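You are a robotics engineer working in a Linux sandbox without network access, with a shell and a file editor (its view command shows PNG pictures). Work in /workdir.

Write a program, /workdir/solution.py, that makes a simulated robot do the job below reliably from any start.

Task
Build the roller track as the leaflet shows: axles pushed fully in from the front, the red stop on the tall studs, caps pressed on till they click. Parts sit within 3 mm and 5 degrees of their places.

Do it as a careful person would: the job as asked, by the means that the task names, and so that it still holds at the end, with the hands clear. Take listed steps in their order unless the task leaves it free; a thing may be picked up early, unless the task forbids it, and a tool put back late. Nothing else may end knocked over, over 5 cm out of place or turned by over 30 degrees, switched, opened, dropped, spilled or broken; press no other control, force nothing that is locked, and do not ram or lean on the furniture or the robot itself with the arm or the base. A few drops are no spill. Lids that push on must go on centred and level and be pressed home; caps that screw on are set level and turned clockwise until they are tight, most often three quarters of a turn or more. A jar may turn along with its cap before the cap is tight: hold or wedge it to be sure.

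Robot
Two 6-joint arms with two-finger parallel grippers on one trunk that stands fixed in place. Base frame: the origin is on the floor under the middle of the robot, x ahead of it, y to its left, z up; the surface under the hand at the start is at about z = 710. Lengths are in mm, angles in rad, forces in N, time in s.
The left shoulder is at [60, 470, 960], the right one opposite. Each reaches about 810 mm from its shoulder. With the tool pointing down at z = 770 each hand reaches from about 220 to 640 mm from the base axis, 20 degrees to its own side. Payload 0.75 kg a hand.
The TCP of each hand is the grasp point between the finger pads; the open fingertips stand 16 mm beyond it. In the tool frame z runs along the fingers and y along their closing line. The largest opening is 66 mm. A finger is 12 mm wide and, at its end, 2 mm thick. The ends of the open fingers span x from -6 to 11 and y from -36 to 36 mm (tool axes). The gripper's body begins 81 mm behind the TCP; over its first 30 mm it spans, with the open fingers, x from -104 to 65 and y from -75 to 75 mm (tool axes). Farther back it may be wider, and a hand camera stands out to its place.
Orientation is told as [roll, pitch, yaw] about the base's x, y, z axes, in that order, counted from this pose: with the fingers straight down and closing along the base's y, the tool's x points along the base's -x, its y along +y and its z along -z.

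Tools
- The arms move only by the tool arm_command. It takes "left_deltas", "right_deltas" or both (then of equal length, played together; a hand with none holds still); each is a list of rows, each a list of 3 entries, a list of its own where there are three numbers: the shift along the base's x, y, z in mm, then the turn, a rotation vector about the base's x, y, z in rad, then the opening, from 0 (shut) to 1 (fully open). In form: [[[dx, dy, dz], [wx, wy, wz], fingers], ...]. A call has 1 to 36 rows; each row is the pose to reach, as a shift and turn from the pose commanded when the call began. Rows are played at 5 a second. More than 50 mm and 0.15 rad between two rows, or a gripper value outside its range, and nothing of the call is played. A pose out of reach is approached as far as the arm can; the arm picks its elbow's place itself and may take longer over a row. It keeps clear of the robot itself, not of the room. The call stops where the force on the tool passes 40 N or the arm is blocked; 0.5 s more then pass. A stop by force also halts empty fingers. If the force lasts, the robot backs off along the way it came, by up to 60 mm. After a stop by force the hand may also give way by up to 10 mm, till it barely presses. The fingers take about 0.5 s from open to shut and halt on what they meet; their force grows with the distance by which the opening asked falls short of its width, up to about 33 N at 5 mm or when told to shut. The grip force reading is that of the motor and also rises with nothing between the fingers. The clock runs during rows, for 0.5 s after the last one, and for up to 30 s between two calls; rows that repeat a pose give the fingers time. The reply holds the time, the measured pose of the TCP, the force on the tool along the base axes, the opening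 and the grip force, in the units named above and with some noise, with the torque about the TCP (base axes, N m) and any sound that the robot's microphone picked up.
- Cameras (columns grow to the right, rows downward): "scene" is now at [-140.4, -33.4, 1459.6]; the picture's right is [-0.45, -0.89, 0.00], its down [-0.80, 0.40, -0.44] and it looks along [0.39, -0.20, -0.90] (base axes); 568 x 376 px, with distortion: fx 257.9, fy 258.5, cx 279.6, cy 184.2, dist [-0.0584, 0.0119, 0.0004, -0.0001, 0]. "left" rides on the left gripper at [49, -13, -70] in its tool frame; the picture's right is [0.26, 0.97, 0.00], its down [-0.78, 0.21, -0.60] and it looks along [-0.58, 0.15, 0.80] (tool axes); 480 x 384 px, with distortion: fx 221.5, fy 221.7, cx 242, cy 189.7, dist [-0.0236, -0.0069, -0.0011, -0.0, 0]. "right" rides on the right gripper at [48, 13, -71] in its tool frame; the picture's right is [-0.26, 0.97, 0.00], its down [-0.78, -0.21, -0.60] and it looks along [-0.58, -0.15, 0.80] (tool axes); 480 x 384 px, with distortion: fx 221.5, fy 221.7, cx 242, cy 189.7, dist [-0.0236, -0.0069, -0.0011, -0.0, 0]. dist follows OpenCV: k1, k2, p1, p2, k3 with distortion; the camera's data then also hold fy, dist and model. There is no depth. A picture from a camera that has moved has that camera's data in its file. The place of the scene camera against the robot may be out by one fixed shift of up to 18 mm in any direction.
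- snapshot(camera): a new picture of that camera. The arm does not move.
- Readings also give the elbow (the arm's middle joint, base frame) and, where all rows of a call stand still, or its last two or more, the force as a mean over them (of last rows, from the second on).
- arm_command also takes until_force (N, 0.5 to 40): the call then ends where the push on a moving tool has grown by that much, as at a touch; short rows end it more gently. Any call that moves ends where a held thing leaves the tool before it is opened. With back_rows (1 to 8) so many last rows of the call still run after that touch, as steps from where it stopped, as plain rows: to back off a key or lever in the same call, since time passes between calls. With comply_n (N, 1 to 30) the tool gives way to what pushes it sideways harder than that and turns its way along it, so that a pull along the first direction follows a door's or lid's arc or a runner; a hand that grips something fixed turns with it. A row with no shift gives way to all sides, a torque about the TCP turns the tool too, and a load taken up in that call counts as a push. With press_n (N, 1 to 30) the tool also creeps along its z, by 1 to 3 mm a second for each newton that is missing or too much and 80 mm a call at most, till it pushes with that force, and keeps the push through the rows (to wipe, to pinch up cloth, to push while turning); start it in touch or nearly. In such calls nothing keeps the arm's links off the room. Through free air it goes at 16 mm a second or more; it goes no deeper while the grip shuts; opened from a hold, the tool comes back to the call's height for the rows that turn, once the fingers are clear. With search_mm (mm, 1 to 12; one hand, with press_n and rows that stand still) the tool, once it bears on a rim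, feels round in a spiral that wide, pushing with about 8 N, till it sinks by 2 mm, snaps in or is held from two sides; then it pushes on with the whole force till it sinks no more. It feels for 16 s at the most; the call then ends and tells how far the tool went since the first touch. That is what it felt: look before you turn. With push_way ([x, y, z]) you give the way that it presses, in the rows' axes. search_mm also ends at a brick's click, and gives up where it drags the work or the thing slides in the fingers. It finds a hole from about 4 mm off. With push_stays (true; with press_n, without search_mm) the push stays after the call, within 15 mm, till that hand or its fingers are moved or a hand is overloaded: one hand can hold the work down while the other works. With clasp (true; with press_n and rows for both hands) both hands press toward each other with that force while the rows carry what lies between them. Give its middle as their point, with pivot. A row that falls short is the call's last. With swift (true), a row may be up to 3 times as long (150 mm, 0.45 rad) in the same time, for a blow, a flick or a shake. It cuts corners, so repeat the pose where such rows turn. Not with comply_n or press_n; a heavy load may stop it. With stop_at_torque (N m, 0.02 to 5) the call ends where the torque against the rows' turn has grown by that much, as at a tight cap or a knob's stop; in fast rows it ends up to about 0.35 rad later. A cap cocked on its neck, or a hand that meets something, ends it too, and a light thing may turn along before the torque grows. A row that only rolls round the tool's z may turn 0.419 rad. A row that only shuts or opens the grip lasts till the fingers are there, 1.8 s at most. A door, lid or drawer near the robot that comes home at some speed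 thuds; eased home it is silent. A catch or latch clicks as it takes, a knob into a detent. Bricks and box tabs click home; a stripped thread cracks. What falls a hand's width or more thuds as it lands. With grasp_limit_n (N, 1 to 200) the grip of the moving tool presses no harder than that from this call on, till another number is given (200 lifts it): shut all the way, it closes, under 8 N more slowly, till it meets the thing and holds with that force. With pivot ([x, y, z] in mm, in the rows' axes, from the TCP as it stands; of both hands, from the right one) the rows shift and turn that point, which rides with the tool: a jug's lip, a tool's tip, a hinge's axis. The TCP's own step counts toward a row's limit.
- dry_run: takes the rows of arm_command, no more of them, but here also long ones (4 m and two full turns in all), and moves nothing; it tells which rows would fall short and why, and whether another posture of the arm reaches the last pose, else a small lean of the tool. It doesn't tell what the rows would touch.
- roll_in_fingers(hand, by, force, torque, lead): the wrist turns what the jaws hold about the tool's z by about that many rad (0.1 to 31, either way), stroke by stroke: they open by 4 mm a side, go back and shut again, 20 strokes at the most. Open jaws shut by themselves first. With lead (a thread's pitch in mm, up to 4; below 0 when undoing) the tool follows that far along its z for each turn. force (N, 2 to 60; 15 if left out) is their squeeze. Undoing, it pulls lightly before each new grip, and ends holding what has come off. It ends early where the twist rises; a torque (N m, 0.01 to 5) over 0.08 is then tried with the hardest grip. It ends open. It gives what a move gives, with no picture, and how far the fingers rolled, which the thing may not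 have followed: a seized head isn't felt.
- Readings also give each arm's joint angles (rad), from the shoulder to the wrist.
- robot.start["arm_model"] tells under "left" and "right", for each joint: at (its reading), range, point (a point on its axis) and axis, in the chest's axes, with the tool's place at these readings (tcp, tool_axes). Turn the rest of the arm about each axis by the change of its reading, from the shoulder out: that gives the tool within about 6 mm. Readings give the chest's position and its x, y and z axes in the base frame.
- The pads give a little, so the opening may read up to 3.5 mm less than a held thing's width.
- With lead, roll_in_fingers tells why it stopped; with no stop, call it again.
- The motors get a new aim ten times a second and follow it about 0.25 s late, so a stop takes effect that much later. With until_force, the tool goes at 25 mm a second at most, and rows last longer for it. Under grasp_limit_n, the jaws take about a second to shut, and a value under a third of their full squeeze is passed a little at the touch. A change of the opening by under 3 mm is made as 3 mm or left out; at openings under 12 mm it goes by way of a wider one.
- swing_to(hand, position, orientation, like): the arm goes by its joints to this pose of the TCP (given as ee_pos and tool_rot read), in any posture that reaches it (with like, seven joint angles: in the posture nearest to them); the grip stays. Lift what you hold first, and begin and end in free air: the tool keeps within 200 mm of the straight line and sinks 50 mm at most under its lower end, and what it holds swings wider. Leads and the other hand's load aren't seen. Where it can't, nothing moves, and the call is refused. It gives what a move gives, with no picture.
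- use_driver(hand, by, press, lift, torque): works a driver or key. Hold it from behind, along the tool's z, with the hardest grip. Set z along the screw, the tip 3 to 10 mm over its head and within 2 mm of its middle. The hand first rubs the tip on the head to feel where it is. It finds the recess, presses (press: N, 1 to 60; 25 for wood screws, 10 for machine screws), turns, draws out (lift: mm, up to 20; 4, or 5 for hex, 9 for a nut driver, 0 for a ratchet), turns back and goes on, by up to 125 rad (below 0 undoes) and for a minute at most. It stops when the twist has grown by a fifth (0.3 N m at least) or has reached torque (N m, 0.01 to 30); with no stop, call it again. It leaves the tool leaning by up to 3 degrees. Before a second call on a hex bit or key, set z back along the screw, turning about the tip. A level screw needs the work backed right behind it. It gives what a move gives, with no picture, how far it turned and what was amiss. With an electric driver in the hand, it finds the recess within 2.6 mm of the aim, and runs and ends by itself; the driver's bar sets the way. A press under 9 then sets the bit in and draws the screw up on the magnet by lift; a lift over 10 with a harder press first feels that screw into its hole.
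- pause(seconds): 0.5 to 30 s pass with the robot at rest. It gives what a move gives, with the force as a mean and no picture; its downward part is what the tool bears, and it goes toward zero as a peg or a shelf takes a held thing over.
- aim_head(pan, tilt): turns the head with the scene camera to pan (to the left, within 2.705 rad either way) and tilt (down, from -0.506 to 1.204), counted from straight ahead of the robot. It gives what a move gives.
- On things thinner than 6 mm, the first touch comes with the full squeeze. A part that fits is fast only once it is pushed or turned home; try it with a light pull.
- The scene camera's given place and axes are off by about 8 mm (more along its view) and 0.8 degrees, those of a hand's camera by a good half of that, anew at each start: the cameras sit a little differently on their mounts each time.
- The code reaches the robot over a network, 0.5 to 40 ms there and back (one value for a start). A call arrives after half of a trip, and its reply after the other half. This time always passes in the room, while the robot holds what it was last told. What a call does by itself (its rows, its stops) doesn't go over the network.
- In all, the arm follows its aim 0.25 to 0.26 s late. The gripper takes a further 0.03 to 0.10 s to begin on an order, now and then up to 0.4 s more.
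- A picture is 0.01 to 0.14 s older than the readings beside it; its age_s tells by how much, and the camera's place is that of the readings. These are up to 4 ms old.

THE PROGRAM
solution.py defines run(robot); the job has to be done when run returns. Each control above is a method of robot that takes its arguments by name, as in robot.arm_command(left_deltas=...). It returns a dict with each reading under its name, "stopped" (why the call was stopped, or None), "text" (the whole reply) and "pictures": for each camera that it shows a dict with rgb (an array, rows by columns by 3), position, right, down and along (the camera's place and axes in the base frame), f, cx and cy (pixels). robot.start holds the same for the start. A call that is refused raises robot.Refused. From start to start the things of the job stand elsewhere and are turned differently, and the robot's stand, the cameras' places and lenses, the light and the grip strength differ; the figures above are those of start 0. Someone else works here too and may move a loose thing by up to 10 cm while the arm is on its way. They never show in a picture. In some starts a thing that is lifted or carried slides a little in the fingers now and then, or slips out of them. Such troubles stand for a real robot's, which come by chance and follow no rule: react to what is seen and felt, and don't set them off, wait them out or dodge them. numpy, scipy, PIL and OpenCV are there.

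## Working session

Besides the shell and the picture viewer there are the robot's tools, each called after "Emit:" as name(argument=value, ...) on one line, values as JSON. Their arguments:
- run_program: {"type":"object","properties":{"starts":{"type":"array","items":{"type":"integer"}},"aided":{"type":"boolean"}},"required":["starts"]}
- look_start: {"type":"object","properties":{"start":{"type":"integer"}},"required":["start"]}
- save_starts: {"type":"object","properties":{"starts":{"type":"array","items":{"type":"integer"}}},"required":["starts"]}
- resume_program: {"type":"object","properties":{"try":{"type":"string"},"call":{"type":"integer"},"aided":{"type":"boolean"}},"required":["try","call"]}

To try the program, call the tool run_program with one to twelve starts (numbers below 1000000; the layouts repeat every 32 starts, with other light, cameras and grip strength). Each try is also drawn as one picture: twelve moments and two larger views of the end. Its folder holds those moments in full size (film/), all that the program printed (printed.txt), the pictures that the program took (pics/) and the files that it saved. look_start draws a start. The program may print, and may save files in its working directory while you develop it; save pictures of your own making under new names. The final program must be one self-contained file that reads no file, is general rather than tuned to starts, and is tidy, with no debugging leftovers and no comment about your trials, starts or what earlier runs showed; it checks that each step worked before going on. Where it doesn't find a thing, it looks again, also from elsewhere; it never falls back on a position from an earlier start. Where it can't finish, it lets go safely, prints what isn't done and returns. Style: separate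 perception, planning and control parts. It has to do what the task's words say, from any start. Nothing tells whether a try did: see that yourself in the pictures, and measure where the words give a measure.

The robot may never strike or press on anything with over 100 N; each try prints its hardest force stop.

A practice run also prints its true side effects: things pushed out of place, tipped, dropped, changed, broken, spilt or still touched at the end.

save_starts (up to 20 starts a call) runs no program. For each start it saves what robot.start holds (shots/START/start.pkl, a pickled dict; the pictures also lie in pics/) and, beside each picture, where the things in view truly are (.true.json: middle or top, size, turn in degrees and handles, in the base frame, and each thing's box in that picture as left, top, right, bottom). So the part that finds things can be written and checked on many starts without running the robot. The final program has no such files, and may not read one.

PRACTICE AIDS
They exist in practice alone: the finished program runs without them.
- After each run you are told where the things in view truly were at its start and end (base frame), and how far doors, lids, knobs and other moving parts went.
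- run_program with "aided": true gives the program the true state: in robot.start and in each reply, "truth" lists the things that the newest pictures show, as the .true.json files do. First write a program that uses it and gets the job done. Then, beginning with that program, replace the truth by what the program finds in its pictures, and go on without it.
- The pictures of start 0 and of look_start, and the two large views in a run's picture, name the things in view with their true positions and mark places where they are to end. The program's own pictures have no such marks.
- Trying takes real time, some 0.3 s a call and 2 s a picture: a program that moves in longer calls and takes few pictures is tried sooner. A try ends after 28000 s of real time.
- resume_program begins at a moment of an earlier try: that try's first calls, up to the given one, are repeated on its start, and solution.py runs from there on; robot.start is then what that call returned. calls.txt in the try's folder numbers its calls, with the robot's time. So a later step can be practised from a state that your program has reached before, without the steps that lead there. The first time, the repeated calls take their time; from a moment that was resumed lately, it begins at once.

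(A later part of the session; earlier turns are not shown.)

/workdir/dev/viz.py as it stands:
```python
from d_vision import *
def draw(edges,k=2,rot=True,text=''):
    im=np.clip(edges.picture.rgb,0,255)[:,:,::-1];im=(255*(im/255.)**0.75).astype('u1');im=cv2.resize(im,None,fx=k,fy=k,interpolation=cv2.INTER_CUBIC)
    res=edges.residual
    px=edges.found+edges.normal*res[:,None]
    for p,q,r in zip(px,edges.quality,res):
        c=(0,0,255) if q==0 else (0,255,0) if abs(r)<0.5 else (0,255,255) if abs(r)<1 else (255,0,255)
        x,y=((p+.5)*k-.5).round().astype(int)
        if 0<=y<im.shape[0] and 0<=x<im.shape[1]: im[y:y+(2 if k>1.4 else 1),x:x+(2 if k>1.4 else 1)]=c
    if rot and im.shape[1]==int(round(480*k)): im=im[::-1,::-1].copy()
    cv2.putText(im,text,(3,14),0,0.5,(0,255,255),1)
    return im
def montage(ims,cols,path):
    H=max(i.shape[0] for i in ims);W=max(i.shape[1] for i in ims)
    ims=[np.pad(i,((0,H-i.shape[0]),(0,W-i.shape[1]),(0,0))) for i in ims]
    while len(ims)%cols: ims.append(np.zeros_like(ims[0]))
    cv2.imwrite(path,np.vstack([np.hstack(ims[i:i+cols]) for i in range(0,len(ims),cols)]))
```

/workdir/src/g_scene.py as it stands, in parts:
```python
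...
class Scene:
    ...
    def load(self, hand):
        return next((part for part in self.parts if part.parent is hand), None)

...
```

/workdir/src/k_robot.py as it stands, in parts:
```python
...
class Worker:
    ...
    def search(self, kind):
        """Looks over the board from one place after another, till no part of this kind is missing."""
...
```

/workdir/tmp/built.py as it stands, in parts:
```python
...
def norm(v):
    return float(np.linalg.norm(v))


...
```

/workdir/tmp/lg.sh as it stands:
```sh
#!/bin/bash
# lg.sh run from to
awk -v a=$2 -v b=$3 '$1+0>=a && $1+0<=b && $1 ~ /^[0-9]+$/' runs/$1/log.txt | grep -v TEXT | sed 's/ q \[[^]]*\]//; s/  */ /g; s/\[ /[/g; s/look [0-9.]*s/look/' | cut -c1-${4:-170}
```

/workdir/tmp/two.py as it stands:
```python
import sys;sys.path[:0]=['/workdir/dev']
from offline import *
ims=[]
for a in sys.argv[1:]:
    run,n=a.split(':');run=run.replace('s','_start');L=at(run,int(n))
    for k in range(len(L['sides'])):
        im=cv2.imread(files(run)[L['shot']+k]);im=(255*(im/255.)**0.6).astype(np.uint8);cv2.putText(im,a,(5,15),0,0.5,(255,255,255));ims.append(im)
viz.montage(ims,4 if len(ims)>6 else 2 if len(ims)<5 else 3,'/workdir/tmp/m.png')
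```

View /workdir/runs/041_start288/fit/1040.jpg

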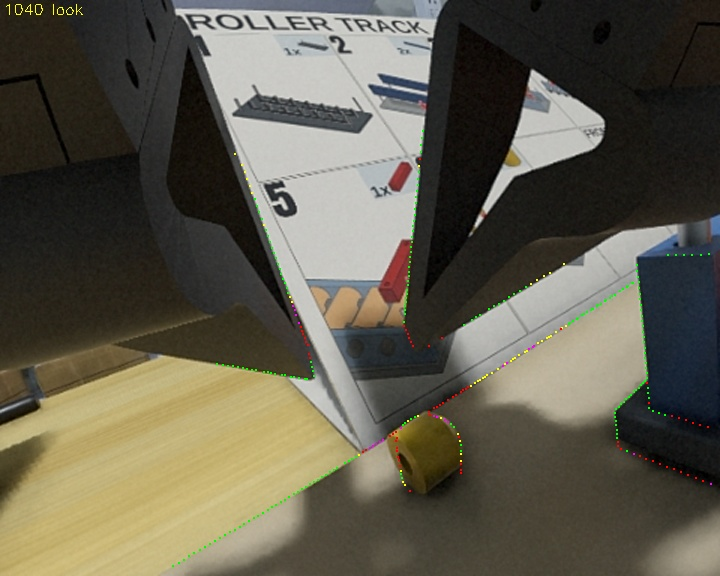

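```bash
cd /workdir; cat > tmp/t11.py <<'EOF'
import pickle,numpy as np,glob
np.set_printoptions(precision=2,suppress=True,linewidth=200)
print([j['range'] for j in pickle.load(open('runs/041_start288/start.pkl','rb'))['arm_model']['right']['joints']])
out=[];Q=[]
for f in sorted(glob.glob('runs/0[34]*/calls.pkl')):
    C,M=pickle.load(open(f,'rb'));R={n:r for n,_,_,r in C}
    for n,side,want,got,aim,way,bias,loads in M:
        r=R.get(n)
        if r is None: continue
        Q.append(np.r_[got,side=='left'])
        F=np.linalg.norm(r[side+'_contact_force'])
        if np.abs(want-got)[:3].max()>0.03: out.append((f[5:17],n,side[0],want,(got-want)*1e3,round(F)))
Q=np.array(Q);print(Q.max(0),Q.min(0));print(np.sort(Q[:,1])[-30:])
seen=set()
for o in out:
    if (o[0],o[1]//20) not in seen: seen.add((o[0],o[1]//20));print(o[0],o[1],o[2],o[3],o[4].round(),o[5])
EOF
python3 tmp/t11.py 2>&1 | tail -40 | cut -c1-170
```

```text
Traceback (most recent call last):
  File "/workdir/tmp/t11.py", line 3, in <module>
    print([j['range'] for j in pickle.load(open('runs/041_start288/start.pkl','rb'))['arm_model']['right']['joints']])
                               ~~~~~~~~~~~~~~~~~~~~~~~~~~~~~~~~~~~~~~~~~~~~~~~~~~~~~~~~~~~~~~~~~~~~~~~~~~~^^^^^^^^^^
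KeyError: 'joints'
```

```bash
cd /workdir; cat src/e_chain.py | sed -n 1,45p; sed -i '3d' tmp/t11.py; python3 -c "
import pickle;m=pickle.load(open('runs/041_start288/start.pkl','rb'))['arm_model']['right'];print(m['range'])"; python3 tmp/t11.py 2>&1 | tail -40 | cut -c1-170
```

```text
from d_vision import *

JOINTS = [0, 1, 3, 4, 5, 6]


def turns(axis, angles):
    """Rotation matrices about the y (1) or z (2) axis, for an array of angles."""
    i, j = (axis + 1) % 3, (axis + 2) % 3
    r = np.zeros(np.shape(angles) + (3, 3))
    r[..., axis, axis] = 1
    r[..., i, i] = r[..., j, j] = np.cos(angles)
    r[..., j, i] = np.sin(angles)
    r[..., i, j] = -r[..., j, i]
    return r


class Chain:
    """Kinematics of an arm with waist, shoulder, elbow and a roll-pitch-roll wrist, in the base frame."""

    AXES = (2, 1, 1, 2, 1, 2)

    def __init__(self, model, chest):
        at, points, axes = (np.array(model[key])[JOINTS] for key in ("at", "point", "axis"))
        tool = pose(model["tcp"] + chest, Rotation.from_matrix(np.array(model["tool_axes"]).T).as_matrix())
        corners = np.vstack([points[[1, 2, 4]] + chest, tool[:3, 3]])
        self.shoulder, self.lengths = corners[0], np.linalg.norm(np.diff(corners, axis=0), axis=1)
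        self.limits = np.array(model["range"])[JOINTS]
        self.signs, self.zeros = np.ones(6), np.zeros(6)
        angles = self._angles(tool)
        self.signs = np.sign((self.links(angles)[1] * axes).sum(1))
        self.zeros = angles - self.signs * at

    def links(self, q):
        """For one or many postures: shoulder, elbow, wrist and TCP; the joints' axes; the tool's rotation."""
        angles = self.signs * np.asarray(q) + self.zeros
        r, axes, directions = np.eye(3), [], []
        for k, axis in enumerate(self.AXES):
            r = r @ turns(axis, angles[..., k])
            axes.append(r[..., axis] * self.signs[k])
            if axis == 1:
                directions.append(r[..., 2])
        steps = np.stack([0 * directions[0]] + directions, -2) * np.r_[0, self.lengths][:, None]
        return self.shoulder + steps.cumsum(-2), np.stack(axes, -2), r

    def pose(self, q):
[[-3.05433, 3.05433], [-1.81514, 1.22173], [0.0, 0.0], [0.03491, 3.10669], [-3.05433, 3.05433], [-1.8326, 2.19911], [-3.05433, 3.05433]]
[1.62 1.24 2.59 1.89 1.89 2.91 1.  ] [-0.46 -0.33  0.32 -1.9   0.12 -2.87  0.  ]
[1.17 1.17 1.17 1.17 1.17 1.17 1.17 1.17 1.17 1.18 1.18 1.18 1.18 1.18 1.19 1.19 1.19 1.19 1.19 1.2  1.2  1.21 1.21 1.21 1.21 1.22 1.22 1.22 1.23 1.24]
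030_start115 955 r [0.64 0.51 1.46 0.04 0.87 0.16] [-10.   2. -60.  34.  66. -35.] 8
030_start141 853 r [0.58 0.63 1.57 0.39 0.78 0.35] [  4.  32.   1.  -5. -14.   9.] 20
030_start35/ 711 l [ 0.85  0.97  0.5   0.04  1.41 -1.79] [ -1.  -0. -46.  -1.  24.  -1.] 5
030_start35/ 750 l [ 0.84  0.98  0.51  0.05  1.39 -1.8 ] [  0. -20.  41.   1. -23.  -4.] 13
030_start73/ 1124 r [ 0.66  0.92  1.08  0.66  0.49 -0.81] [  2.  30.   5.  -7. -11.   4.] 22
030_start78/ 526 r [ 0.64  0.23  2.35 -0.61  0.38 -2.  ] [ 6. 32. -3. -4. -3. -1.] 20
030_start78/ 571 l [ 0.84  0.86  0.81  0.53  1.49 -0.22] [  2.  15. -34.  -9.  21.  11.] 5
030_start85/ 381 r [ 0.7   0.97  0.48  0.46  1.92 -0.63] [  1. -26.  49.  -7. -24. -16.] 12
032_start14/ 151 r [ 0.86  0.48  1.94 -0.11  0.87 -0.74] [-45.   5.   7. -31.   4.   5.] 21
036_start115 942 r [0.6  0.57 1.35 0.05 0.91 0.12] [-12.   3. -66.  33.  67. -34.] 9
037_start115 942 r [0.6  0.57 1.35 0.05 0.91 0.12] [-12.   3. -66.  33.  67. -36.] 9
038_start200 380 l [ 0.87  0.97  0.39  0.19  1.52 -1.72] [ -2.  -7.  41.  -0. -19.   0.] 5
038_start206 210 r [ 0.95  1.08  0.77 -0.04  1.3   0.9 ] [ -0. -14.  32.   4. -14.   1.] 5
038_start211 696 r [ 0.83  1.21  0.54 -0.36  1.4  -2.31] [  1.   5. -36.   3.  24. -10.] 12
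039_start249 989 l [ 1.06  1.12  0.43 -0.16  0.79 -0.65] [  0.  22. -45.  -2.  18.  -2.] 10
040_start256 484 l [ 0.91  0.94  0.45  0.06  1.49 -1.77] [ -1. -21.  48.   0. -23.  -3.] 11
040_start256 561 l [ 0.9   0.94  0.44  0.05  1.5  -1.78] [ -1. -15.  34.  -1. -20.  -7.] 12
040_start258 520 l [1.16 1.16 0.4  0.52 0.83 0.33] [ -1.  16. -32.  -6.  16.   6.] 11
040_start259 989 l [ 0.85  0.97  0.54  0.04  1.35 -1.79] [  2.  21. -37.  -5.  20.   3.] 13
040_start270 294 r [1.16 1.11 0.78 0.09 1.04 1.06] [ -0.  16. -31.  -1.  13.   3.] 11
040_start270 876 l [ 0.91  1.09  0.48  0.44  0.82 -1.42] [  1.  18. -40.  -9.  20.  10.] 13
041_start288 1034 r [ 0.96  1.25  0.63 -0.87  1.18  1.62] [ -0. -37.  17.   2.  -9.   3.] 11
041_start291 37 r [ 0.62  0.92  1.27  0.83  0.29 -1.03] [  -2.   -7.  -67. -222.   84.  220.] 7
041_start291 684 l [ 0.85  1.01  0.46  0.04  1.4  -1.78] [  2. -36.  65. -11. -36.   1.] 3
041_start291 702 l [ 0.85  1.    0.49  0.04  1.38 -1.78] [  2. -15.  37.  -9. -23.   0.] 13
041_start297 974 l [ 0.77  0.86  0.78  0.14  1.28 -1.86] [  3. -14.  36.  -4. -25.  -4.] 11
041_start297 1599 r [0.29 0.64 1.92 0.63 0.83 1.29] [ -5. -35.   1.  -1.   9.  -5.] 28
```

```bash
cd /workdir; cat > tmp/t12.py <<'EOF'
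import glob,re,collections,numpy as np
N=collections.Counter();E=collections.defaultdict(list)
for f in sorted(glob.glob('runs/03[08]_start*/log.txt')+glob.glob('runs/039*/log.txt')+glob.glob('runs/040*/log.txt')):
    free=False
    for l in open(f):
        if ' close ' in l: free=True
        if ' keys ' in l and free: free=False;N[kind]+=1
        m=re.search(r' target (\w+)',l)
        if m: kind=m[1]
        if free:
            m=re.search(r'look.* (rail|roller|axle|stop|cap) \[([^\]]*)\] (\d+)/([\d.]+)',l)
            if m:
                v=np.array(m[2].split(),float)
                if np.linalg.norm(v[:3])>(4.5 if kind!='axle' else 9) or np.abs(v[3:]).max()>7: E[f[5:17]].append('%s@%s %.0fmm %.0fd'%(m[1],l.split()[0],np.linalg.norm(v[:3]),np.abs(v[3:]).max()))
            m=re.search(r'relocate (\w+).*-> \d+ ([\d.]+) score \S+ \[([^\]]*)\] \[([^\]]*)\]',l)
            if m and float(m[2])>0.6: E[f[5:17]].append('R%s@%s %.0fmm %.0fd'%(m[1],l.split()[0],np.linalg.norm(np.array(m[3].split(),float)),np.abs(np.array(m[4].split(),float)).max()))
print(N)
for k,v in E.items(): print(k,'; '.join(v)[:200])
EOF
python3 tmp/t12.py
```

```text
Counter({'roller': 307, 'axle': 230, 'cap': 206, 'rail': 79, 'stop': 38})
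030_start115 roller@192 6mm 0d; roller@264 5mm 0d; roller@326 5mm 0d; roller@388 7mm 0d
030_start141 roller@193 5mm 1d; Rstop@862 3mm 3d
030_start35/ roller@167 6mm 0d
030_start73/ roller@177 5mm 1d; roller@240 6mm 3d
030_start78/ roller@286 5mm 2d
030_start85/ roller@260 5mm 1d
030_start96/ rail@34 6mm 0d; rail@38 6mm 0d; roller@295 6mm 2d
038_start194 roller@283 5mm 1d; roller@320 7mm 0d
038_start200 rail@78 5mm 1d; roller@164 5mm 0d; roller@201 5mm 0d; roller@275 6mm 3d; roller@329 5mm 1d
038_start205 roller@195 5mm 1d
038_start206 roller@176 5mm 0d; roller@248 6mm 3d
038_start209 roller@163 8mm 2d
038_start211 rail@36 7mm 2d; cap@1423 5mm 13d; cap@1428 7mm 7d
038_start213 roller@125 5mm 0d; roller@378 5mm 1d
039_start225 rail@96 5mm 1d
039_start231 roller@253 5mm 1d; roller@311 7mm 1d
039_start233 roller@128 7mm 2d; roller@235 6mm 2d; roller@385 5mm 0d
039_start239 roller@217 5mm 1d; roller@253 6mm 1d
039_start246 cap@1134 8mm 13d; cap@1138 9mm 10d
039_start247 rail@37 5mm 0d
039_start249 roller@192 5mm 0d; cap@1111 3mm 9d; cap@1116 5mm 5d
039_start255 roller@313 5mm 1d; cap@1046 5mm 4d
040_start256 roller@262 6mm 0d
040_start259 roller@220 8mm 0d; cap@1338 1mm 9d
040_start260 roller@175 6mm 0d
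040_start261 roller@127 5mm 1d
040_start265 roller@131 5mm 1d
040_start269 Raxle@949 9mm 6d
040_start270 roller@170 6mm 0d; roller@300 6mm 0d
040_start275 roller@140 6mm 1d
040_start277 roller@214 5mm 2d; roller@295 5mm 2d; cap@1243 1mm 10d; cap@1307 1mm 9d
```

```bash
cd /workdir; bash tmp/lg.sh 041_start291 21 45 150 | grep -v seek | cut -c1-135 | head -40; echo; bash tmp/lg.sh 041_start291 658 705 150 | grep -v "seek\|keys" | cut -c1-135 | head -60
```

```text
 21 42.8 look kit 1318/0.92 r [0.4 -0.3 -0.2 0.1 0. -0. ]
 21 42.8 review 575 0.95
 22 46.9 move r 14 miss [0.1 -0.6 -0.2 -0. -0. 0.1] F [-7.2, -3.3, -0.1] w 66.0
 23 46.9 look kit 1028/0.92 r [0.7 0.4 -0.3 0. 0.2 0.1]
 23 46.9 review 571 0.94
 23 46.9 cap [81.1 320.5 8.3] 13 1.0
 24 48.4 == checkpoint survey; resume call 24 cpu 19
 24 48.4 === step 1 bring_forward []
 24 48.4 forward [80.6 176. 8.4] 12.9 right [100. -175. 8.5]
 26 61.1 move r 50 miss [0.3 1.1 2.8 0.3 -0.3 -0.1] F [-2.9, -2.7, 2.4] w 66.0
 27 61.1 look kit 882/0.81 r [1.5 -2.1 -0.1 0.2 0.1 -0. ]
 27 61.1 target cap 35/1.00 [-0. 0.2 -0.2]
 28 62.4 move r 2 miss [0.3 -0.4 0.2 -0.1 -0. -0. ] F [-7.0, -5.0, 3.5] w 66.0
 29 62.4 look kit 661/0.80 r [-0.5 0.8 0.3 0.1 0. 0.1]
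 29 62.4 target cap 37/0.95 [-0.1 0.1 -0.3]
 31 64.6 move r 3 miss [-0.6 4.9 10.6 0.9 -0.2 -0.2] F [-9.1, -4.1, 9.1] w 30.0
 32 64.6 look kit 566/0.82 r [-0.3 -0.1 -0.5 0.1 0.1 -0. ]
 32 64.6 close 42/0.64 [-3.5 2. 14.8]
 33 66.2 STOPPED arm_command stopped in row 3 (right hand): the force on the tool passed its limit at 40 N (the readings are from after
 33 66.2 TROUBLE 0 the right arm was stopped: stopped in row 3 (right hand): the force on the tool passed its limit at 40 N (the readin
 34 67.6 move r 3 miss [6.6 5.3 20.9 1.1 -1.9 0.2] F [8.9, 6.1, -2.8] w 30.0
 35 68.9 forward [80.4 176.2 8. ] 16.9 right [100. -175. 8.5]
 37 80.4 move r 45 miss [5.1 2.8 15.6 -1.4 1.4 0.7] F [-6.2, -3.2, 1.9] w 66.0
 39 81.4 look kit 368/0.92 r [1. 0.2 1.2 0.4 -0.2 0.3]
 39 81.4 target cap 20/1.00 [0.2 0.8 -0.2]
 40 82.4 move r 2 miss [1.2 -2.6 -2.2 -0.1 -0.2 0. ] F [-6.0, -3.1, 3.4] w 66.0
 41 82.4 look kit 268/0.79 r [-0.6 -0.3 -0.8 0. -0. -0.1]
 41 82.4 target cap 12/1.00 [0.2 0.8 -0.2]
 43 84.6 move r 3 miss [0.2 -1.5 -2.4 -0.1 0.2 0. ] F [-6.9, -4.2, 3.0] w 30.0
 44 84.6 look kit 214/0.71 r [0.3 0.8 0.2 0.1 -0.1 0. ]
 44 84.6 close 13/1.00 [-2.2 -4.3 2.3]
 45 85.5 move r 1 miss [1. -0.7 -0.3 0.1 0.1 -0.3] F [-6.9, -3.8, 3.6] w 30.0

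 658 874.4 move r 15 miss [-0.4 0.5 0.1 0.2 0.1 0.2] F [-3.8, -2.6, -0.6] w 14.4
 658 874.4 DROPPED axle 15 28 [-82.3 -63.9 124. ]
 660 876.2 TROUBLE 0 the axle slipped out of the fingers
 662 879.5 move r 6 miss [-0.5 0.4 -0.6 0.1 -0. 0.1] F [-0.8, -0.6, -3.7] w 66.0
 663 879.5 look kit 984/0.88 r [-0.1 0.5 -0.4 -0.3 0. -0.2]
 663 879.5 review 352 0.87
 664 883.6 move r 3 miss [0.4 -1.4 1.4 -0.2 -0.3 -0.3] F [-4.2, -2.2, 1.0] w 66.0
 665 883.6 look kit 900/0.81 r [0.2 0.1 -0.3 0.1 0. 0.1]
 665 883.6 review 218 0.61
 666 885.9 move r 5 miss [0.1 -0.3 -0.6 0.1 0.1 0.3] F [5.6, 3.6, -1.8] w 66.0
 667 885.9 look kit 803/0.88 r [0.4 -0.3 -0. -0.1 0. -0.1]
 667 885.9 review 246 0.82
 667 885.9 axle [-82.5 -61.8 39.9] 179 0.98
 667 885.9 fetch 1.6 right [38. -315.6 12.8] None
 668 898.4 move r 13 miss [0.7 -0.3 1. 0.2 -0.2 0. ] F [0.6, 0.6, 2.7] w 66.0
 669 898.4 look kit 378/0.89 r [0.6 -0.2 0.4 0.1 -0.1 -0.1]
 669 898.4 target axle 90/0.94 [0.1 -0.2 -0.1]
 670 899.5 move r 2 miss [-0.5 -0.4 0.3 0.3 -0. -0. ] F [-0.3, -0.3, 2.4] w 66.0
 671 899.5 look kit 342/0.89 r [-0.4 0.3 -0.7 0. 0.1 0.1]
 671 899.5 target axle 93/0.87 [0.1 -0.3 -0.2]
 673 901.5 move r 2 miss [1.3 0.3 0.3 -0.1 -0. 0.2] F [-5.9, 1.2, 2.6] w 27.9
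 674 901.5 look kit 283/0.91 r [-0. -0.3 0.1 0. -0. 0. ]
 674 901.5 close 95/0.94 [1.1 -0.1 6.7]
 675 902.6 move r 2 miss [0.8 0.6 -0.2 0. -0.3 0.2] F [2.0, -0.2, 1.4] w 27.9
 676 902.6 look kit 259/0.83 r [0.2 0.1 -0.1 0. 0. -0. ]
 676 902.6 close 100/0.76 [0.9 0.7 -0.3]
 678 904.8 move r 3 miss [0. 1.2 -0.9 0.1 0.1 0.1] F [4.8, -0.5, -3.6] w 14.4
 679 904.8 look kit 321/0.88 r [0.2 -0.1 0.1 -0.1 0.1 0.2] axle [0.1 -1.4 1.5 0. 0.8 1.1] 96/0.86
 679 904.8 approach 0.3
 680 911.2 move r 27 miss [-3.2 -0.4 -0.3 -0.1 0.1 -0.2] F [-2.9, -4.1, 1.7] w 14.4
 681 918.6 move l 28 miss [0.6 -0.8 -0.2 0. -0.2 0. ] F [-4.4, 4.6, 2.4] w 66.0
 683 918.6 look kit 1000/0.59 l [-0.1 0.3 0.3 0.1 -0. 0.2] r [-0.7 -1.2 -0.8 0.1 -0.2 0.2] axle [-0.5 -1.4 -1.5 -0. -2.4 1.1] 163/0.59
 683 918.6 examined 74/0.38 [-1.2 147. 35.7] [-119. -2.6 8. ]
 684 925.8 move l 25 miss [-0.4 2.3 1.4 0.1 -0.7 0.2] F [1.8, -1.7, 2.4] w 66.0
 686 925.8 look kit 1268/0.71 l [0. -0.5 0.3 0.1 0.1 -0.2] r [-0.5 0. 0.4 -0. -0.1 0.2] axle [0.2 0. 0.7 -0. 1.1 -0. ] 161/0.89
 686 925.8 examined 66/0.88 [52.5 127.5 200.5] [-118.8 -2.6 10. ]
 686 925.8 approach 1.1
 687 933.4 move l 32 miss [-1.1 0.7 -1.1 0.4 0.6 0.1] F [5.1, -2.9, 1.0] w 66.0
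 687 933.4 TROUBLE 1 no clear way was found
 687 933.4 approach 2.4
 688 934.8 move r 3 miss [-1.3 -0.1 -1. -0.2 0.2 0.2] F [3.2, 4.4, -3.3] w 14.4
 690 944.8 move l 38 miss [-0.8 0.8 -0.9 0.3 0.6 0.1] F [-3.5, 4.6, 3.1] w 66.0
 692 944.8 look kit 929/0.64 l [-0.8 0.3 -0.3 0. -0.1 0.2] r [0. -1.5 -0.5 0.2 -0.1 0.2] axle [0.8 -1.2 -1.7 0. -0.2 0.9] 170/0.73
 692 944.8 examined 77/0.64 [-57. 139.9 36.4] [-118. -2.2 8.1]
 693 952.8 move l 30 miss [-0.5 -0.6 -1.1 -0.3 0.4 -0.4] F [0.8, -1.2, 1.3] w 66.0
 695 952.8 look kit 1091/0.70 l [-0.7 -0.2 0.1 0. -0.1 0.1] r [0.4 1.1 0.1 0.1 -0. 0. ] axle [-0.2 0.1 0.8 0. 0.5 -0.1] 147/0.86
 695 952.8 examined 58/1.00 [-123.2 120.4 245.1] [-118.2 -2.1 9.5]
 695 952.8 approach 0.6
 696 957.0 move l 15 miss [-0.8 -0.4 -1.9 -0.3 0.3 -0.5] F [5.1, -2.9, 1.1] w 66.0
 696 957.0 TROUBLE 2 no clear way was found
 696 957.0 approach 2.0
 697 958.4 move r 3 miss [0.5 0.5 0.2 0.4 0.1 -0.3] F [-4.0, -4.7, 1.2] w 14.4
 699 968.3 move l 37 miss [0.1 -0.5 -0. -0.2 -0.1 0.4] F [-4.2, 3.0, 2.2] w 66.0
 701 968.3 look kit 886/0.72 l [0.6 0.1 0.2 -0.1 0.1 -0.2] r [-0.8 -0.7 -0.1 0.1 -0.2 0.2] axle [-0. -1.4 -0. 0. -0.1 1.1] 126/0.73
 701 968.3 examined 34/0.76 [56.6 134.3 38.9] [-118.2 -2.7 9.4]
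 702 975.1 move l 22 miss [-0.2 1.3 -2.4 0.3 -0.4 0.1] F [-8.4, 9.7, -0.3] w 66.0
 704 975.1 look kit 1236/0.74 l [0.8 -0. 0.8 -0. 0.2 -0.1] r [-0. 0.2 0. 0. -0.1 0. ] axle [-0.1 0. 0.9 0. 0.7 0. ] 166/0.84
 704 975.1 examined 73/0.81 [52.3 127.4 197.3] [-118.3 -2.7 11. ]
 704 975.1 approach 1.0
 705 982.8 move l 32 miss [-0.8 0.6 0.1 0.2 0.6 -0.3] F [5.7, -2.7, 0.5] w 66.0
```

```bash
cd /workdir; sed -n 1,60p dev/offline.py; python3 tmp/two.py 041s291:29 041s291:32 041s291:44
```

```text
import os;os.environ['OFFLINE']='1';os.environ['OPENBLAS_NUM_THREADS']='1'
import sys,pickle,json,glob,time
sys.path[:0]=['/workdir/src','/workdir/dev']
import numpy as np,cv2
from l_job import *
import viz
np.set_printoptions(precision=1,suppress=True,linewidth=220)
import c_model
KIND={n.lower():k for n,k in vars(c_model).items() if isinstance(k,Kind)};NAME={k:n for n,k in KIND.items()}
def files(run):
    return [f for f in sorted(glob.glob('/workdir/runs/%s/pics/*.png'%run),key=lambda f:(int(os.path.basename(f).split('_')[0]),f)) if not os.path.basename(f).startswith('000')]
def data(f):
    d=json.load(open(f[:-4]+'.json'));d['rgb']=cv2.imread(f)[:,:,::-1];return d
class Fake:
    def __init__(s,run):
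        s.run=run;s.start=pickle.load(open('/workdir/runs/%s/start.pkl'%run,'rb'));s.files=files(run);s.at=0
        for f in sorted(glob.glob('/workdir/runs/*_%s/start.pkl'%run.split('_')[1])):
            if 'left' not in s.start['pictures'] and 'left' in (d:=pickle.load(open(f,'rb')))['pictures']: s.start=d
    def snapshot(s,camera):
        f=s.files[s.at];s.at+=1;assert camera in f,(camera,f);return {'pictures':{camera:data(f)}}
def looks(run):
    f=open('/workdir/runs/%s/looks.pkl'%run,'rb');out=[]
    while True:
        try: out.append(pickle.load(f))
        except Exception: return out
_c={}
def state(run,L):
    if run not in _c: _c.clear();r=Fake(run);_c[run]=r,Scene(r)
    r,s=_c[run];r.at=L['shot']
    for h,(e,c,q,o,b,cam,g) in zip(s.hands,L['hands']):
        h.errors,h.cov,h.base,h.gain=e.copy(),c.copy(),b,g;h.camera.local=cam;h.set(q,o)
    s.parts=[]
    for name,local,cov,par,seat in L['parts']:
        p=Part(KIND[name],local,cov);p.built=seat is not None and seat is not False;p.parent=par and s.hands[SIDES.index(par)];s.parts.append(p)
    return s,[s.hands[SIDES.index(x)] for x in L['sides']]
def replay(run,L):
    s,hands=state(run,L);s.look(hands,L['windows'],L['sliding']);return s
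def at(run,n): return next(L for L in looks(run) if L['n']>=n)
def shots(scene,k=1.5,text=''): return [viz.draw(e,k,text=text) for e in scene.fit.edges]
def checkpoint(run,n=10**6):
    import c_model
    r=Fake(run)
    class Un(pickle.Unpickler):
        def persistent_load(s,i): return r if i=='robot' else None if i=='none' else getattr(c_model,i[5:])
    f=[f for f in sorted(glob.glob('/workdir/runs/%s/ck/*.pkl'%run)) if int(f[-8:-4])<=n][-1]
    job,_=Un(open(f,'rb')).load();s=job.scene;s.pictures=[]
    for p in s.parts: p.solids=p.kind.solids;p.firm=getattr(p,'firm',False)
    s.kit.solids,s.room.solids=kit_solids(),room_solids()
    for h in s.hands:
        h.solids=hand_solids()+[camera_solid()]
        for f,k in zip(h.fingers,(-1,1)): f.solids=finger_solids(k)
    return job
```

View /workdir/tmp/m.png

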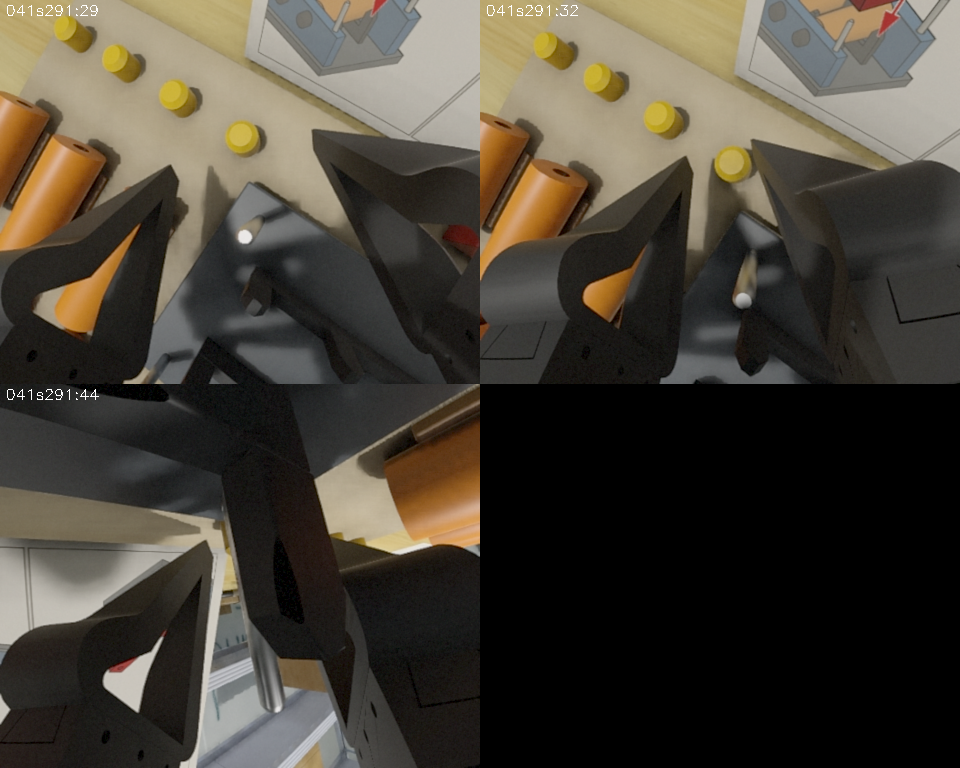

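```bash
cd /workdir; ls; wc -l src/*; cat dev/stub.py; cat dev/drops.py
```

```text
build.py
dev
pics
runs
shots
solution.py
src
start0
tmp
      0 src/__pycache__
     83 src/a_math.py
    108 src/b_solids.py
    113 src/c_model.py
    369 src/d_vision.py
     77 src/e_chain.py
     72 src/f_hand.py
    419 src/g_scene.py
    128 src/h_space.py
    355 src/i_plan.py
    128 src/j_arm.py
    278 src/k_robot.py
    338 src/l_job.py
   2468 total
import sys;sys.path[:0]=['/workdir/src','/workdir/dev']
from harness import *
from l_job import *
def run(robot): main(robot, lambda r: steps(r, Job))
import sys;sys.path[:0]=['/workdir/src','/workdir/dev']
from harness import *
from l_job import *
class Drops(Job):
    """Lets go of parts on the way, to practise finding them again."""
    KINDS=('rail','roller','axle','stop','cap')
    def __init__(s,robot):
        Job.__init__(s,robot);s.rng=np.random.default_rng(int(abs(robot.start['left_ee_pos'][0])*1000))
        s.due={k.name:int(s.rng.integers(k.count)) for k in KINDS if k.name in s.KINDS};s.armed=False
    def pick(s,part,*a):
        arm=Job.pick(s,part,*a);n=part.kind.name
        s.armed=s.due.get(n)==0;s.due[n]=s.due.get(n,-1)-1
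        return arm
    def try_travel(s,arm,goal):
        part=s.scene.load(arm.hand)
        if not(part and s.armed): return Job.try_travel(s,arm,goal)
        def follow(postures,free=True):
            s.armed=False;k=int(s.rng.integers(1,min(len(postures),30)+1));Arm.follow(arm,postures[:k],False)
            say('DROPPED',part.kind.name,k,len(postures),part.world[:3,3]);arm.grip(part.kind.width+8);arm.grip(0)
            Arm.follow(arm,postures[k:] or postures[-1:])
        arm.follow=follow
        try: return Job.try_travel(s,arm,goal)
        finally: del arm.followwc: src/__pycache__: Is a directory
```

```bash
cd /workdir; cat src/l_job.py
```

```text
from k_robot import *

ATTEMPTS = 8


class Job(Worker):
    """Builds the track in the leaflet's order."""

    def __init__(self, robot):
        super().__init__(robot)
        self.clicks_before = {}

    @property
    def clicks(self):
        return sum(arm.clicks for arm in self.arms)

    @property
    def carrier(self):
        return next((arm for arm in self.arms if self.scene.load(arm.hand)), None)

    def misfit(self, part, goal, way):
        offsets = part.keys - apply(goal, part.kind.keys)
        print("keys", offsets.ravel())  # dev
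        return lag_and_aside(offsets, way)

    def approach(self, arm, seat):
        """Brings the held part before a seat, under the other hand's eye; gives the pose that it is to end in."""
        part = self.scene.load(arm.hand)
        for count in range(4):
            grip = inv(part.local)
            cost, goal = seat.best(Space(self.scene, arm.hand), part.kind, grip, start=arm.hand.q)
            print("approach", round(cost, 1))  # dev
            if goal is None:
                return None
            before = shifted(goal, -seat.stroke * seat.way)
            if part.kind is AXLE and seat.mouths and count == 0:
                part.firm = False
                self.examine(arm, before)
                continue
            self.make_room(arm, [goal @ grip, before @ grip])
            self.travel(arm, arm.hand.posture(before @ grip))
            self.watch(arm, goal)
            self.look_at_load(arm, self.scene.hands, (8, 5, 3, 2), 1.5)
            if np.abs(apply(grip @ part.local, part.kind.keys) - part.kind.keys).max() < 5:
                break
        return goal

    def carry(self, arm, target, way, inside):
        """Moves the held part to a pose, in free air or inside a seat, and looks; gives its misfit."""
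        part = self.scene.load(arm.hand)
        arm.move(target @ inv(part.local), 8 if inside else 6, not inside)
        self.look_at_load(arm, self.scene.hands)
        return self.misfit(part, target, way)

    def enter(self, arm, seat, goal, mouth, blocks):
        """Lines the held part up with a mouth and feels it in, more widely after each block; tells if it went in."""
        part, way, inside = self.scene.load(arm.hand), seat.way, mouth is not seat.mouths[0]
        if not inside:
            goal = shifted(goal, np.cross(way, self.scene.random.normal(0, 0.4 * min(blocks, 3), 3)))
            if seat.bore is not None:
                goal = shifted(goal, (0, -2.3, 2.3)[blocks % 3] * arm.hand.local[:3, 1])
            for before in (7, 3, 3, 3, 3):
                lag, aside = self.carry(arm, shifted(goal, -(mouth.before + before) * way), way, False)
                if before < 4 and aside < 1.6 and abs(lag) < 2:
                    break
        else:
            self.advance(arm, seat, goal, mouth.before + 3)
        target = shifted(goal, -(mouth.before - 6.5) * way)
        arm.feel(target @ inv(part.local), way, mouth, 1.7 + 0.5 * min(blocks, 3))
        self.look_at_load(arm, self.scene.hands, sliding=1)
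        return self.misfit(part, target, way)[0] < (4.5 if inside else 2.8)

    def advance(self, arm, seat, goal, end):
        """Slides the held part, in growing steps, till so far before the goal or a stall; gives the way left."""
        part, way = self.scene.load(arm.hand), seat.way
        left = self.misfit(part, goal, way)[0] - end
        for step in (8, 16, 40, 40, 40):
            if abs(left) < 2:
                break
            wanted = left - np.clip(left, -step, step)
            left = wanted + self.carry(arm, shifted(goal, -(end + wanted) * way), way, True)[0]
            if abs(left - wanted) > 4.5 or wanted == 0 and step > 8 and left < 3:
                break
        return left

    def thread(self, arm, seat, goal):
        """Takes the held part through a seat's mouths to the goal; a bore's last one can be left to the fingertips."""
        part, ends = self.scene.load(arm.hand), [mouth.before + 3 for mouth in seat.mouths[1:]] + [0]
        for mouth, end in zip(seat.mouths, ends):
            for blocks in range(4):
                if self.enter(arm, seat, goal, mouth, blocks):
                    if self.advance(arm, seat, goal, end) < (5 if end else seat.glide):
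                        break
                print("BLOCKED", part.kind.name, mouth.before, blocks, arm.force)  # dev
                self.scene.jolt(0.5)
                part.firm &= mouth is not seat.mouths[0]
                if blocks and seat.bore is not None and mouth is seat.mouths[-1]:
                    break
            else:
                raise Trouble(f"the {part.kind.name} would not go in")
        if not seat.mouths and self.advance(arm, seat, goal, 0) > seat.glide:
            raise Trouble(f"the {part.kind.name} would not go down")

    def withdraw(self, arm, seat, goal):
        """Takes the held part back out of a seat; if it is stuck there, lets go of it."""
        try:
            self.look_at_load(arm, self.scene.hands, (8, 5, 3, 2), 1.5)
            stuck = self.advance(arm, seat, goal, seat.stroke) < -16
        except Trouble:
            stuck = seat.lag(self.scene.load(arm.hand)) < seat.stroke - 16 if self.carrier else False
        if stuck:
            self.release(arm, 0, seat.bore)

    def insert(self, arm, seat, goal):
        """Sets the held part into the seat before it, and lets go."""
        try:
            self.thread(arm, seat, goal)
        except Trouble:
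            if self.carrier:
                self.withdraw(arm, seat, goal)
            raise
        self.release(arm, max((self.scene.load(arm.hand).world - goal)[2, 3], 0) * -seat.way[2], seat.bore)

    def put_down(self, arm, wanted=None):
        """Sets the held part down: on the wanted spot, else on the handiest one, else where it came from."""
        part, space = self.scene.load(arm.hand), Space(self.scene, arm.hand)
        grip = inv(part.local)
        handiest = sorted(spots(self.scene, part.kind), key=lambda spot: spot.best(space, part.kind, grip)[0])
        for spot in filter(None, [wanted, *handiest, part.origin is not None and Seat(part.origin)]):
            if (goal := self.approach(arm, spot)) is not None:
                self.insert(arm, spot, goal)
                return
        if self.scene.setbacks > 1:
            self.let_down(arm)
        raise Trouble(f"there is no place to put the {part.kind.name} down")

    def fetch(self, kind, seat):
        """Gets a part into a hand that can take it to the seat; one that is in the seat's way comes first."""
        for _ in range(4):
            if not self.scene.loose(kind):
                raise Trouble(f"one {kind.name} can't be found")
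            parts = [part for part in self.scene.loose(kind) if part.kind is kind]
            toppled = [part for part in self.scene.loose(kind) if part not in parts]
            if plan := plan_righting(self.scene, toppled, seat, 50 if parts else 200):
                return self.pick(*plan, 25 * Z)
            if not parts:
                break
            nearest = min(parts, key=lambda part: (seat.lag(part), norm((part.world - seat.pose)[:3, 3])))
            lag = seat.lag(nearest)
            in_the_way = lag < np.inf or norm((nearest.world - seat.pose)[:3, 3]) < 45
            parts = [nearest] if in_the_way else parts
            if (plan := plan_fetch(self.scene, parts, seat) or plan_rescue(self.scene, parts)) is None:
                break
            part, transfer, spot = plan
            print("fetch", round(transfer.cost, 1), transfer.hand.side, part.world[:3, 3], spot and spot.pose[:3, 3])  # dev
            arm = self.pick(part, transfer, 25 * Z if lag == np.inf else (lag - seat.stroke) * seat.way)
            if spot is None:
                return arm
            self.put_down(arm, spot)
        raise Trouble(f"no {kind.name} can be brought to its place")

    def seated(self, kind, seat):
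        """The part that sits in this seat, if there is one."""
        for part in self.scene.parts:
            if part.kind is kind and part.parent is None and seat.lag(part) < seat.slack:
                part.built = True
                return part
        return None

    def place(self, kind, seat):
        """Puts a part into a seat, unless one is there; gives that part."""
        if self.carrier is None:
            self.search(kind)
            if part := self.seated(kind, seat):
                return part
        arm = self.carrier or self.fetch(kind, seat)
        part = self.scene.load(arm.hand)
        while part.kind.righted and part.kind.proper is kind and (taker := self.hand_over(arm, seat)):
            arm = taker
        if part.kind is not kind or (goal := self.approach(arm, seat)) is None:
            self.put_down(arm)
            raise Trouble(f"the {kind.name} needs another grip")
        self.insert(arm, seat, goal)
        print("placed", kind.name, "%d/%.2f" % self.scene.fit.support([part]), np.round(self.misfit(part, goal, seat.way), 1))  # dev
        if self.scene.missed(part) or seat.lag(part) > seat.slack:
            self.verify(part)
        if not self.seated(kind, seat):
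            raise Trouble(f"the {kind.name} did not stay in its place")
        return part

    def poise(self, part, seat, point):
        """Sets shut fingertips before a point of a part; gives the arm, and the tool's pose once the part is home."""
        lag, way = max(seat.lag(part) + seat.short, 0), seat.way
        hand, tool = plan_press(self.scene, part, seat.home, point, way, lag + 14)
        if hand is None:
            raise Trouble(f"no hand can press on the {part.kind.name}")
        arm, start = self.arm_of(hand), shifted(tool, -way * (lag + 14))
        arm.grip(0)
        self.make_room(arm, [tool, start])
        self.travel(arm, hand.posture(start))
        self.scene.look(self.scene.hands, (8, 5, 3, 2))
        for _ in range(3):
            arm.move(shifted(tool, -way * (lag + 5)), 6)
            self.scene.look(self.scene.hands)
            if norm(np.cross((hand.local - tool)[:3, 3], way)) < 2:
                break
        return arm, tool

    def bring_forward(self):
        """Moves the caps that the rails would shut in to the front of the board, as far as that can be done."""
        if self.carrier:
            self.put_down(self.carrier)
        self.search(CAP)
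        rails = [(RAIL.solids[0], rail_seat(x).home, 0) for x in (-STUD_X, STUD_X)]
        for cap in self.scene.loose(CAP):
            if not can_be_taken(self.scene, cap, rails) and (plan := plan_rescue(self.scene, [cap])):
                _, transfer, spot = plan
                print("forward", cap.world[:3, 3], round(transfer.cost, 1), transfer.hand.side, spot.pose[:3, 3])  # dev
                self.put_down(self.pick(cap, transfer, 25 * Z), spot)

    def rail(self, x):
        self.place(RAIL, rail_seat(x))

    def roller(self, y):
        self.place(ROLLER, roller_seat(self.scene, y))

    def push_in(self, part, seat):
        """Pushes an axle home with the fingertips, first feeling for the far rail's hole; gives the way left."""
        arm, tool = self.poise(part, seat, np.array([-63.5, 0, -5]))
        feeling = seat.lag(part) > 4
        if feeling:
            arm.feel(shifted(tool, -10 * X), X, Mouth(0, [tool[:3, 3]]), 2)
            print("felt", gap(arm.hand.local, tool)[:3], arm.force)  # dev
        if not feeling or (tool - arm.hand.local)[0, 3] < 16:
            for beyond in (-1, 1.5):
                arm.move(shifted(tool, beyond * X), 4, False)
                print("pushed", gap(arm.hand.local, tool)[:3], arm.force)  # dev
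            if (tool - arm.hand.local)[0, 3] > 4:
                arm.bear(tool, X, 15)
        lag = (tool - arm.hand.local)[0, 3]
        arm.move(shifted(arm.hand.local, -15 * X), 8, False)
        self.back_off(arm)
        return lag

    def axle(self, y):
        seat = axle_seat(self.scene, y)
        part = self.place(AXLE, seat)
        lag = self.push_in(part, seat)
        part.local, part.cov = shifted(seat.home, -max(lag - 3, 0) * X), spread((2, 0.5, 0.5), 0.3)
        self.scene.look(self.scene.hands)
        print("home", "%d/%.2f" % self.scene.fit.support([part]), gap(part.world, seat.home)[:3])  # dev
        if not self.scene.seen(part) or seat.lag(part) + seat.short > 2:
            self.verify(part)
        if not self.seated(AXLE, seat) or seat.lag(part) + seat.short > 2:
            if seat.lag(part) > 3:
                part.built = False
                self.fetch(AXLE, seat)
            raise Trouble("the axle would not go all the way in")

    def stop(self):
        self.place(STOP, stop_seat())

    def cap(self, x, y):
        seat, before = cap_seat(x, y), self.clicks_before.setdefault((x, y), self.clicks)
        part = self.place(CAP, seat)
        if self.clicks == before:
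            arm, tool = self.poise(part, seat, 8.5 * Z)
            arm.move(shifted(tool, Z), 4, False)
            arm.bear(tool, -Z, 35)
            arm.move(shifted(arm.hand.local, 22 * Z), 8, False)
            part.local, part.cov = seat.home, spread(1, 1)
        if self.clicks == before:
            self.verify(part)
            raise Trouble("the cap did not click")

    def inspect(self):
        """Looks the track over from the front, and pushes home any axle that stands out."""
        for part in self.scene.built(AXLE):
            part.cov = part.cov + spread((1.5, 0.2, 0.2), 0.1)
        for y in SLOTS[1::3]:
            self.view((-55, y, AXLE_HEIGHT), (170, 210, 260))
        for y in SLOTS:
            seat = axle_seat(self.scene, y)
            print("final", np.round(min(seat.lag(part) for part in self.scene.built(AXLE)) + seat.short, 1))  # dev
            if min(seat.lag(part) for part in self.scene.built(AXLE)) + seat.short > 2:
                self.axle(y)

    def retire(self):
        """Lets go of whatever is held, and takes both arms to their rests."""
        if self.carrier:
            (self.put_down if self.scene.setbacks < 3 else self.let_down)(self.carrier)
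        for arm in self.arms:
            self.back_off(arm)
        for arm in self.arms:
            self.travel(arm, self.rest_posture(arm))

    def persist(self, step, *arguments):
        """Does a step; after a trouble, gets the hands clear and takes it up again. Gives the reason if it fails."""
        for self.scene.setbacks in range(ATTEMPTS):
            try:
                for arm in self.arms if self.scene.setbacks else ():
                    self.back_off(arm)
                step(*arguments)
                return None
            except (Trouble, self.robot.Refused, np.linalg.LinAlgError) as trouble:
                print("TROUBLE", self.scene.setbacks, trouble)  # dev
                reason = str(trouble)
        return reason

    def stages(self):
        """Each stage as (its name, the kind of part that it adds, its step, the arguments of each of its turns)."""
        return [("finding the parts", None, self.survey, [()]),
                ("bringing the caps within reach", None, self.bring_forward, [()]),
                ("the rails", RAIL, self.rail, [(STUD_X,), (-STUD_X,)]),
                ("the rollers", ROLLER, self.roller, [(y,) for y in SLOTS]),
                ("the axles", AXLE, self.axle, [(y,) for y in SLOTS]),
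                ("the stop", STOP, self.stop, [()]),
                ("the caps", CAP, self.cap, [(x, y) for y in (-STUD_Y, STUD_Y) for x in (STUD_X, -STUD_X)]),
                ("the last check", None, self.inspect, [()])]

    def build(self):
        """Goes through the stages for as long as each part gets to its seat; gives what isn't done."""
        undone, stages = [], self.stages()
        for number, (name, kind, step, turns) in enumerate(stages):
            for count, arguments in enumerate(turns):
                if reason := self.persist(step, *arguments):
                    undone.append(f"{name} ({reason})")
                    if number == 0 or kind and len(self.scene.built(kind)) <= count:
                        return undone + [stage[0] for stage in stages[number + 1:]]
        return undone


def run(robot):
    job = Job(robot)
    undone = job.build()
    if reason := job.persist(job.retire):
        undone.append(f"clearing the hands ({reason})")
    print("Not done: " + "; ".join(undone) if undone else "The roller track is built.")
```

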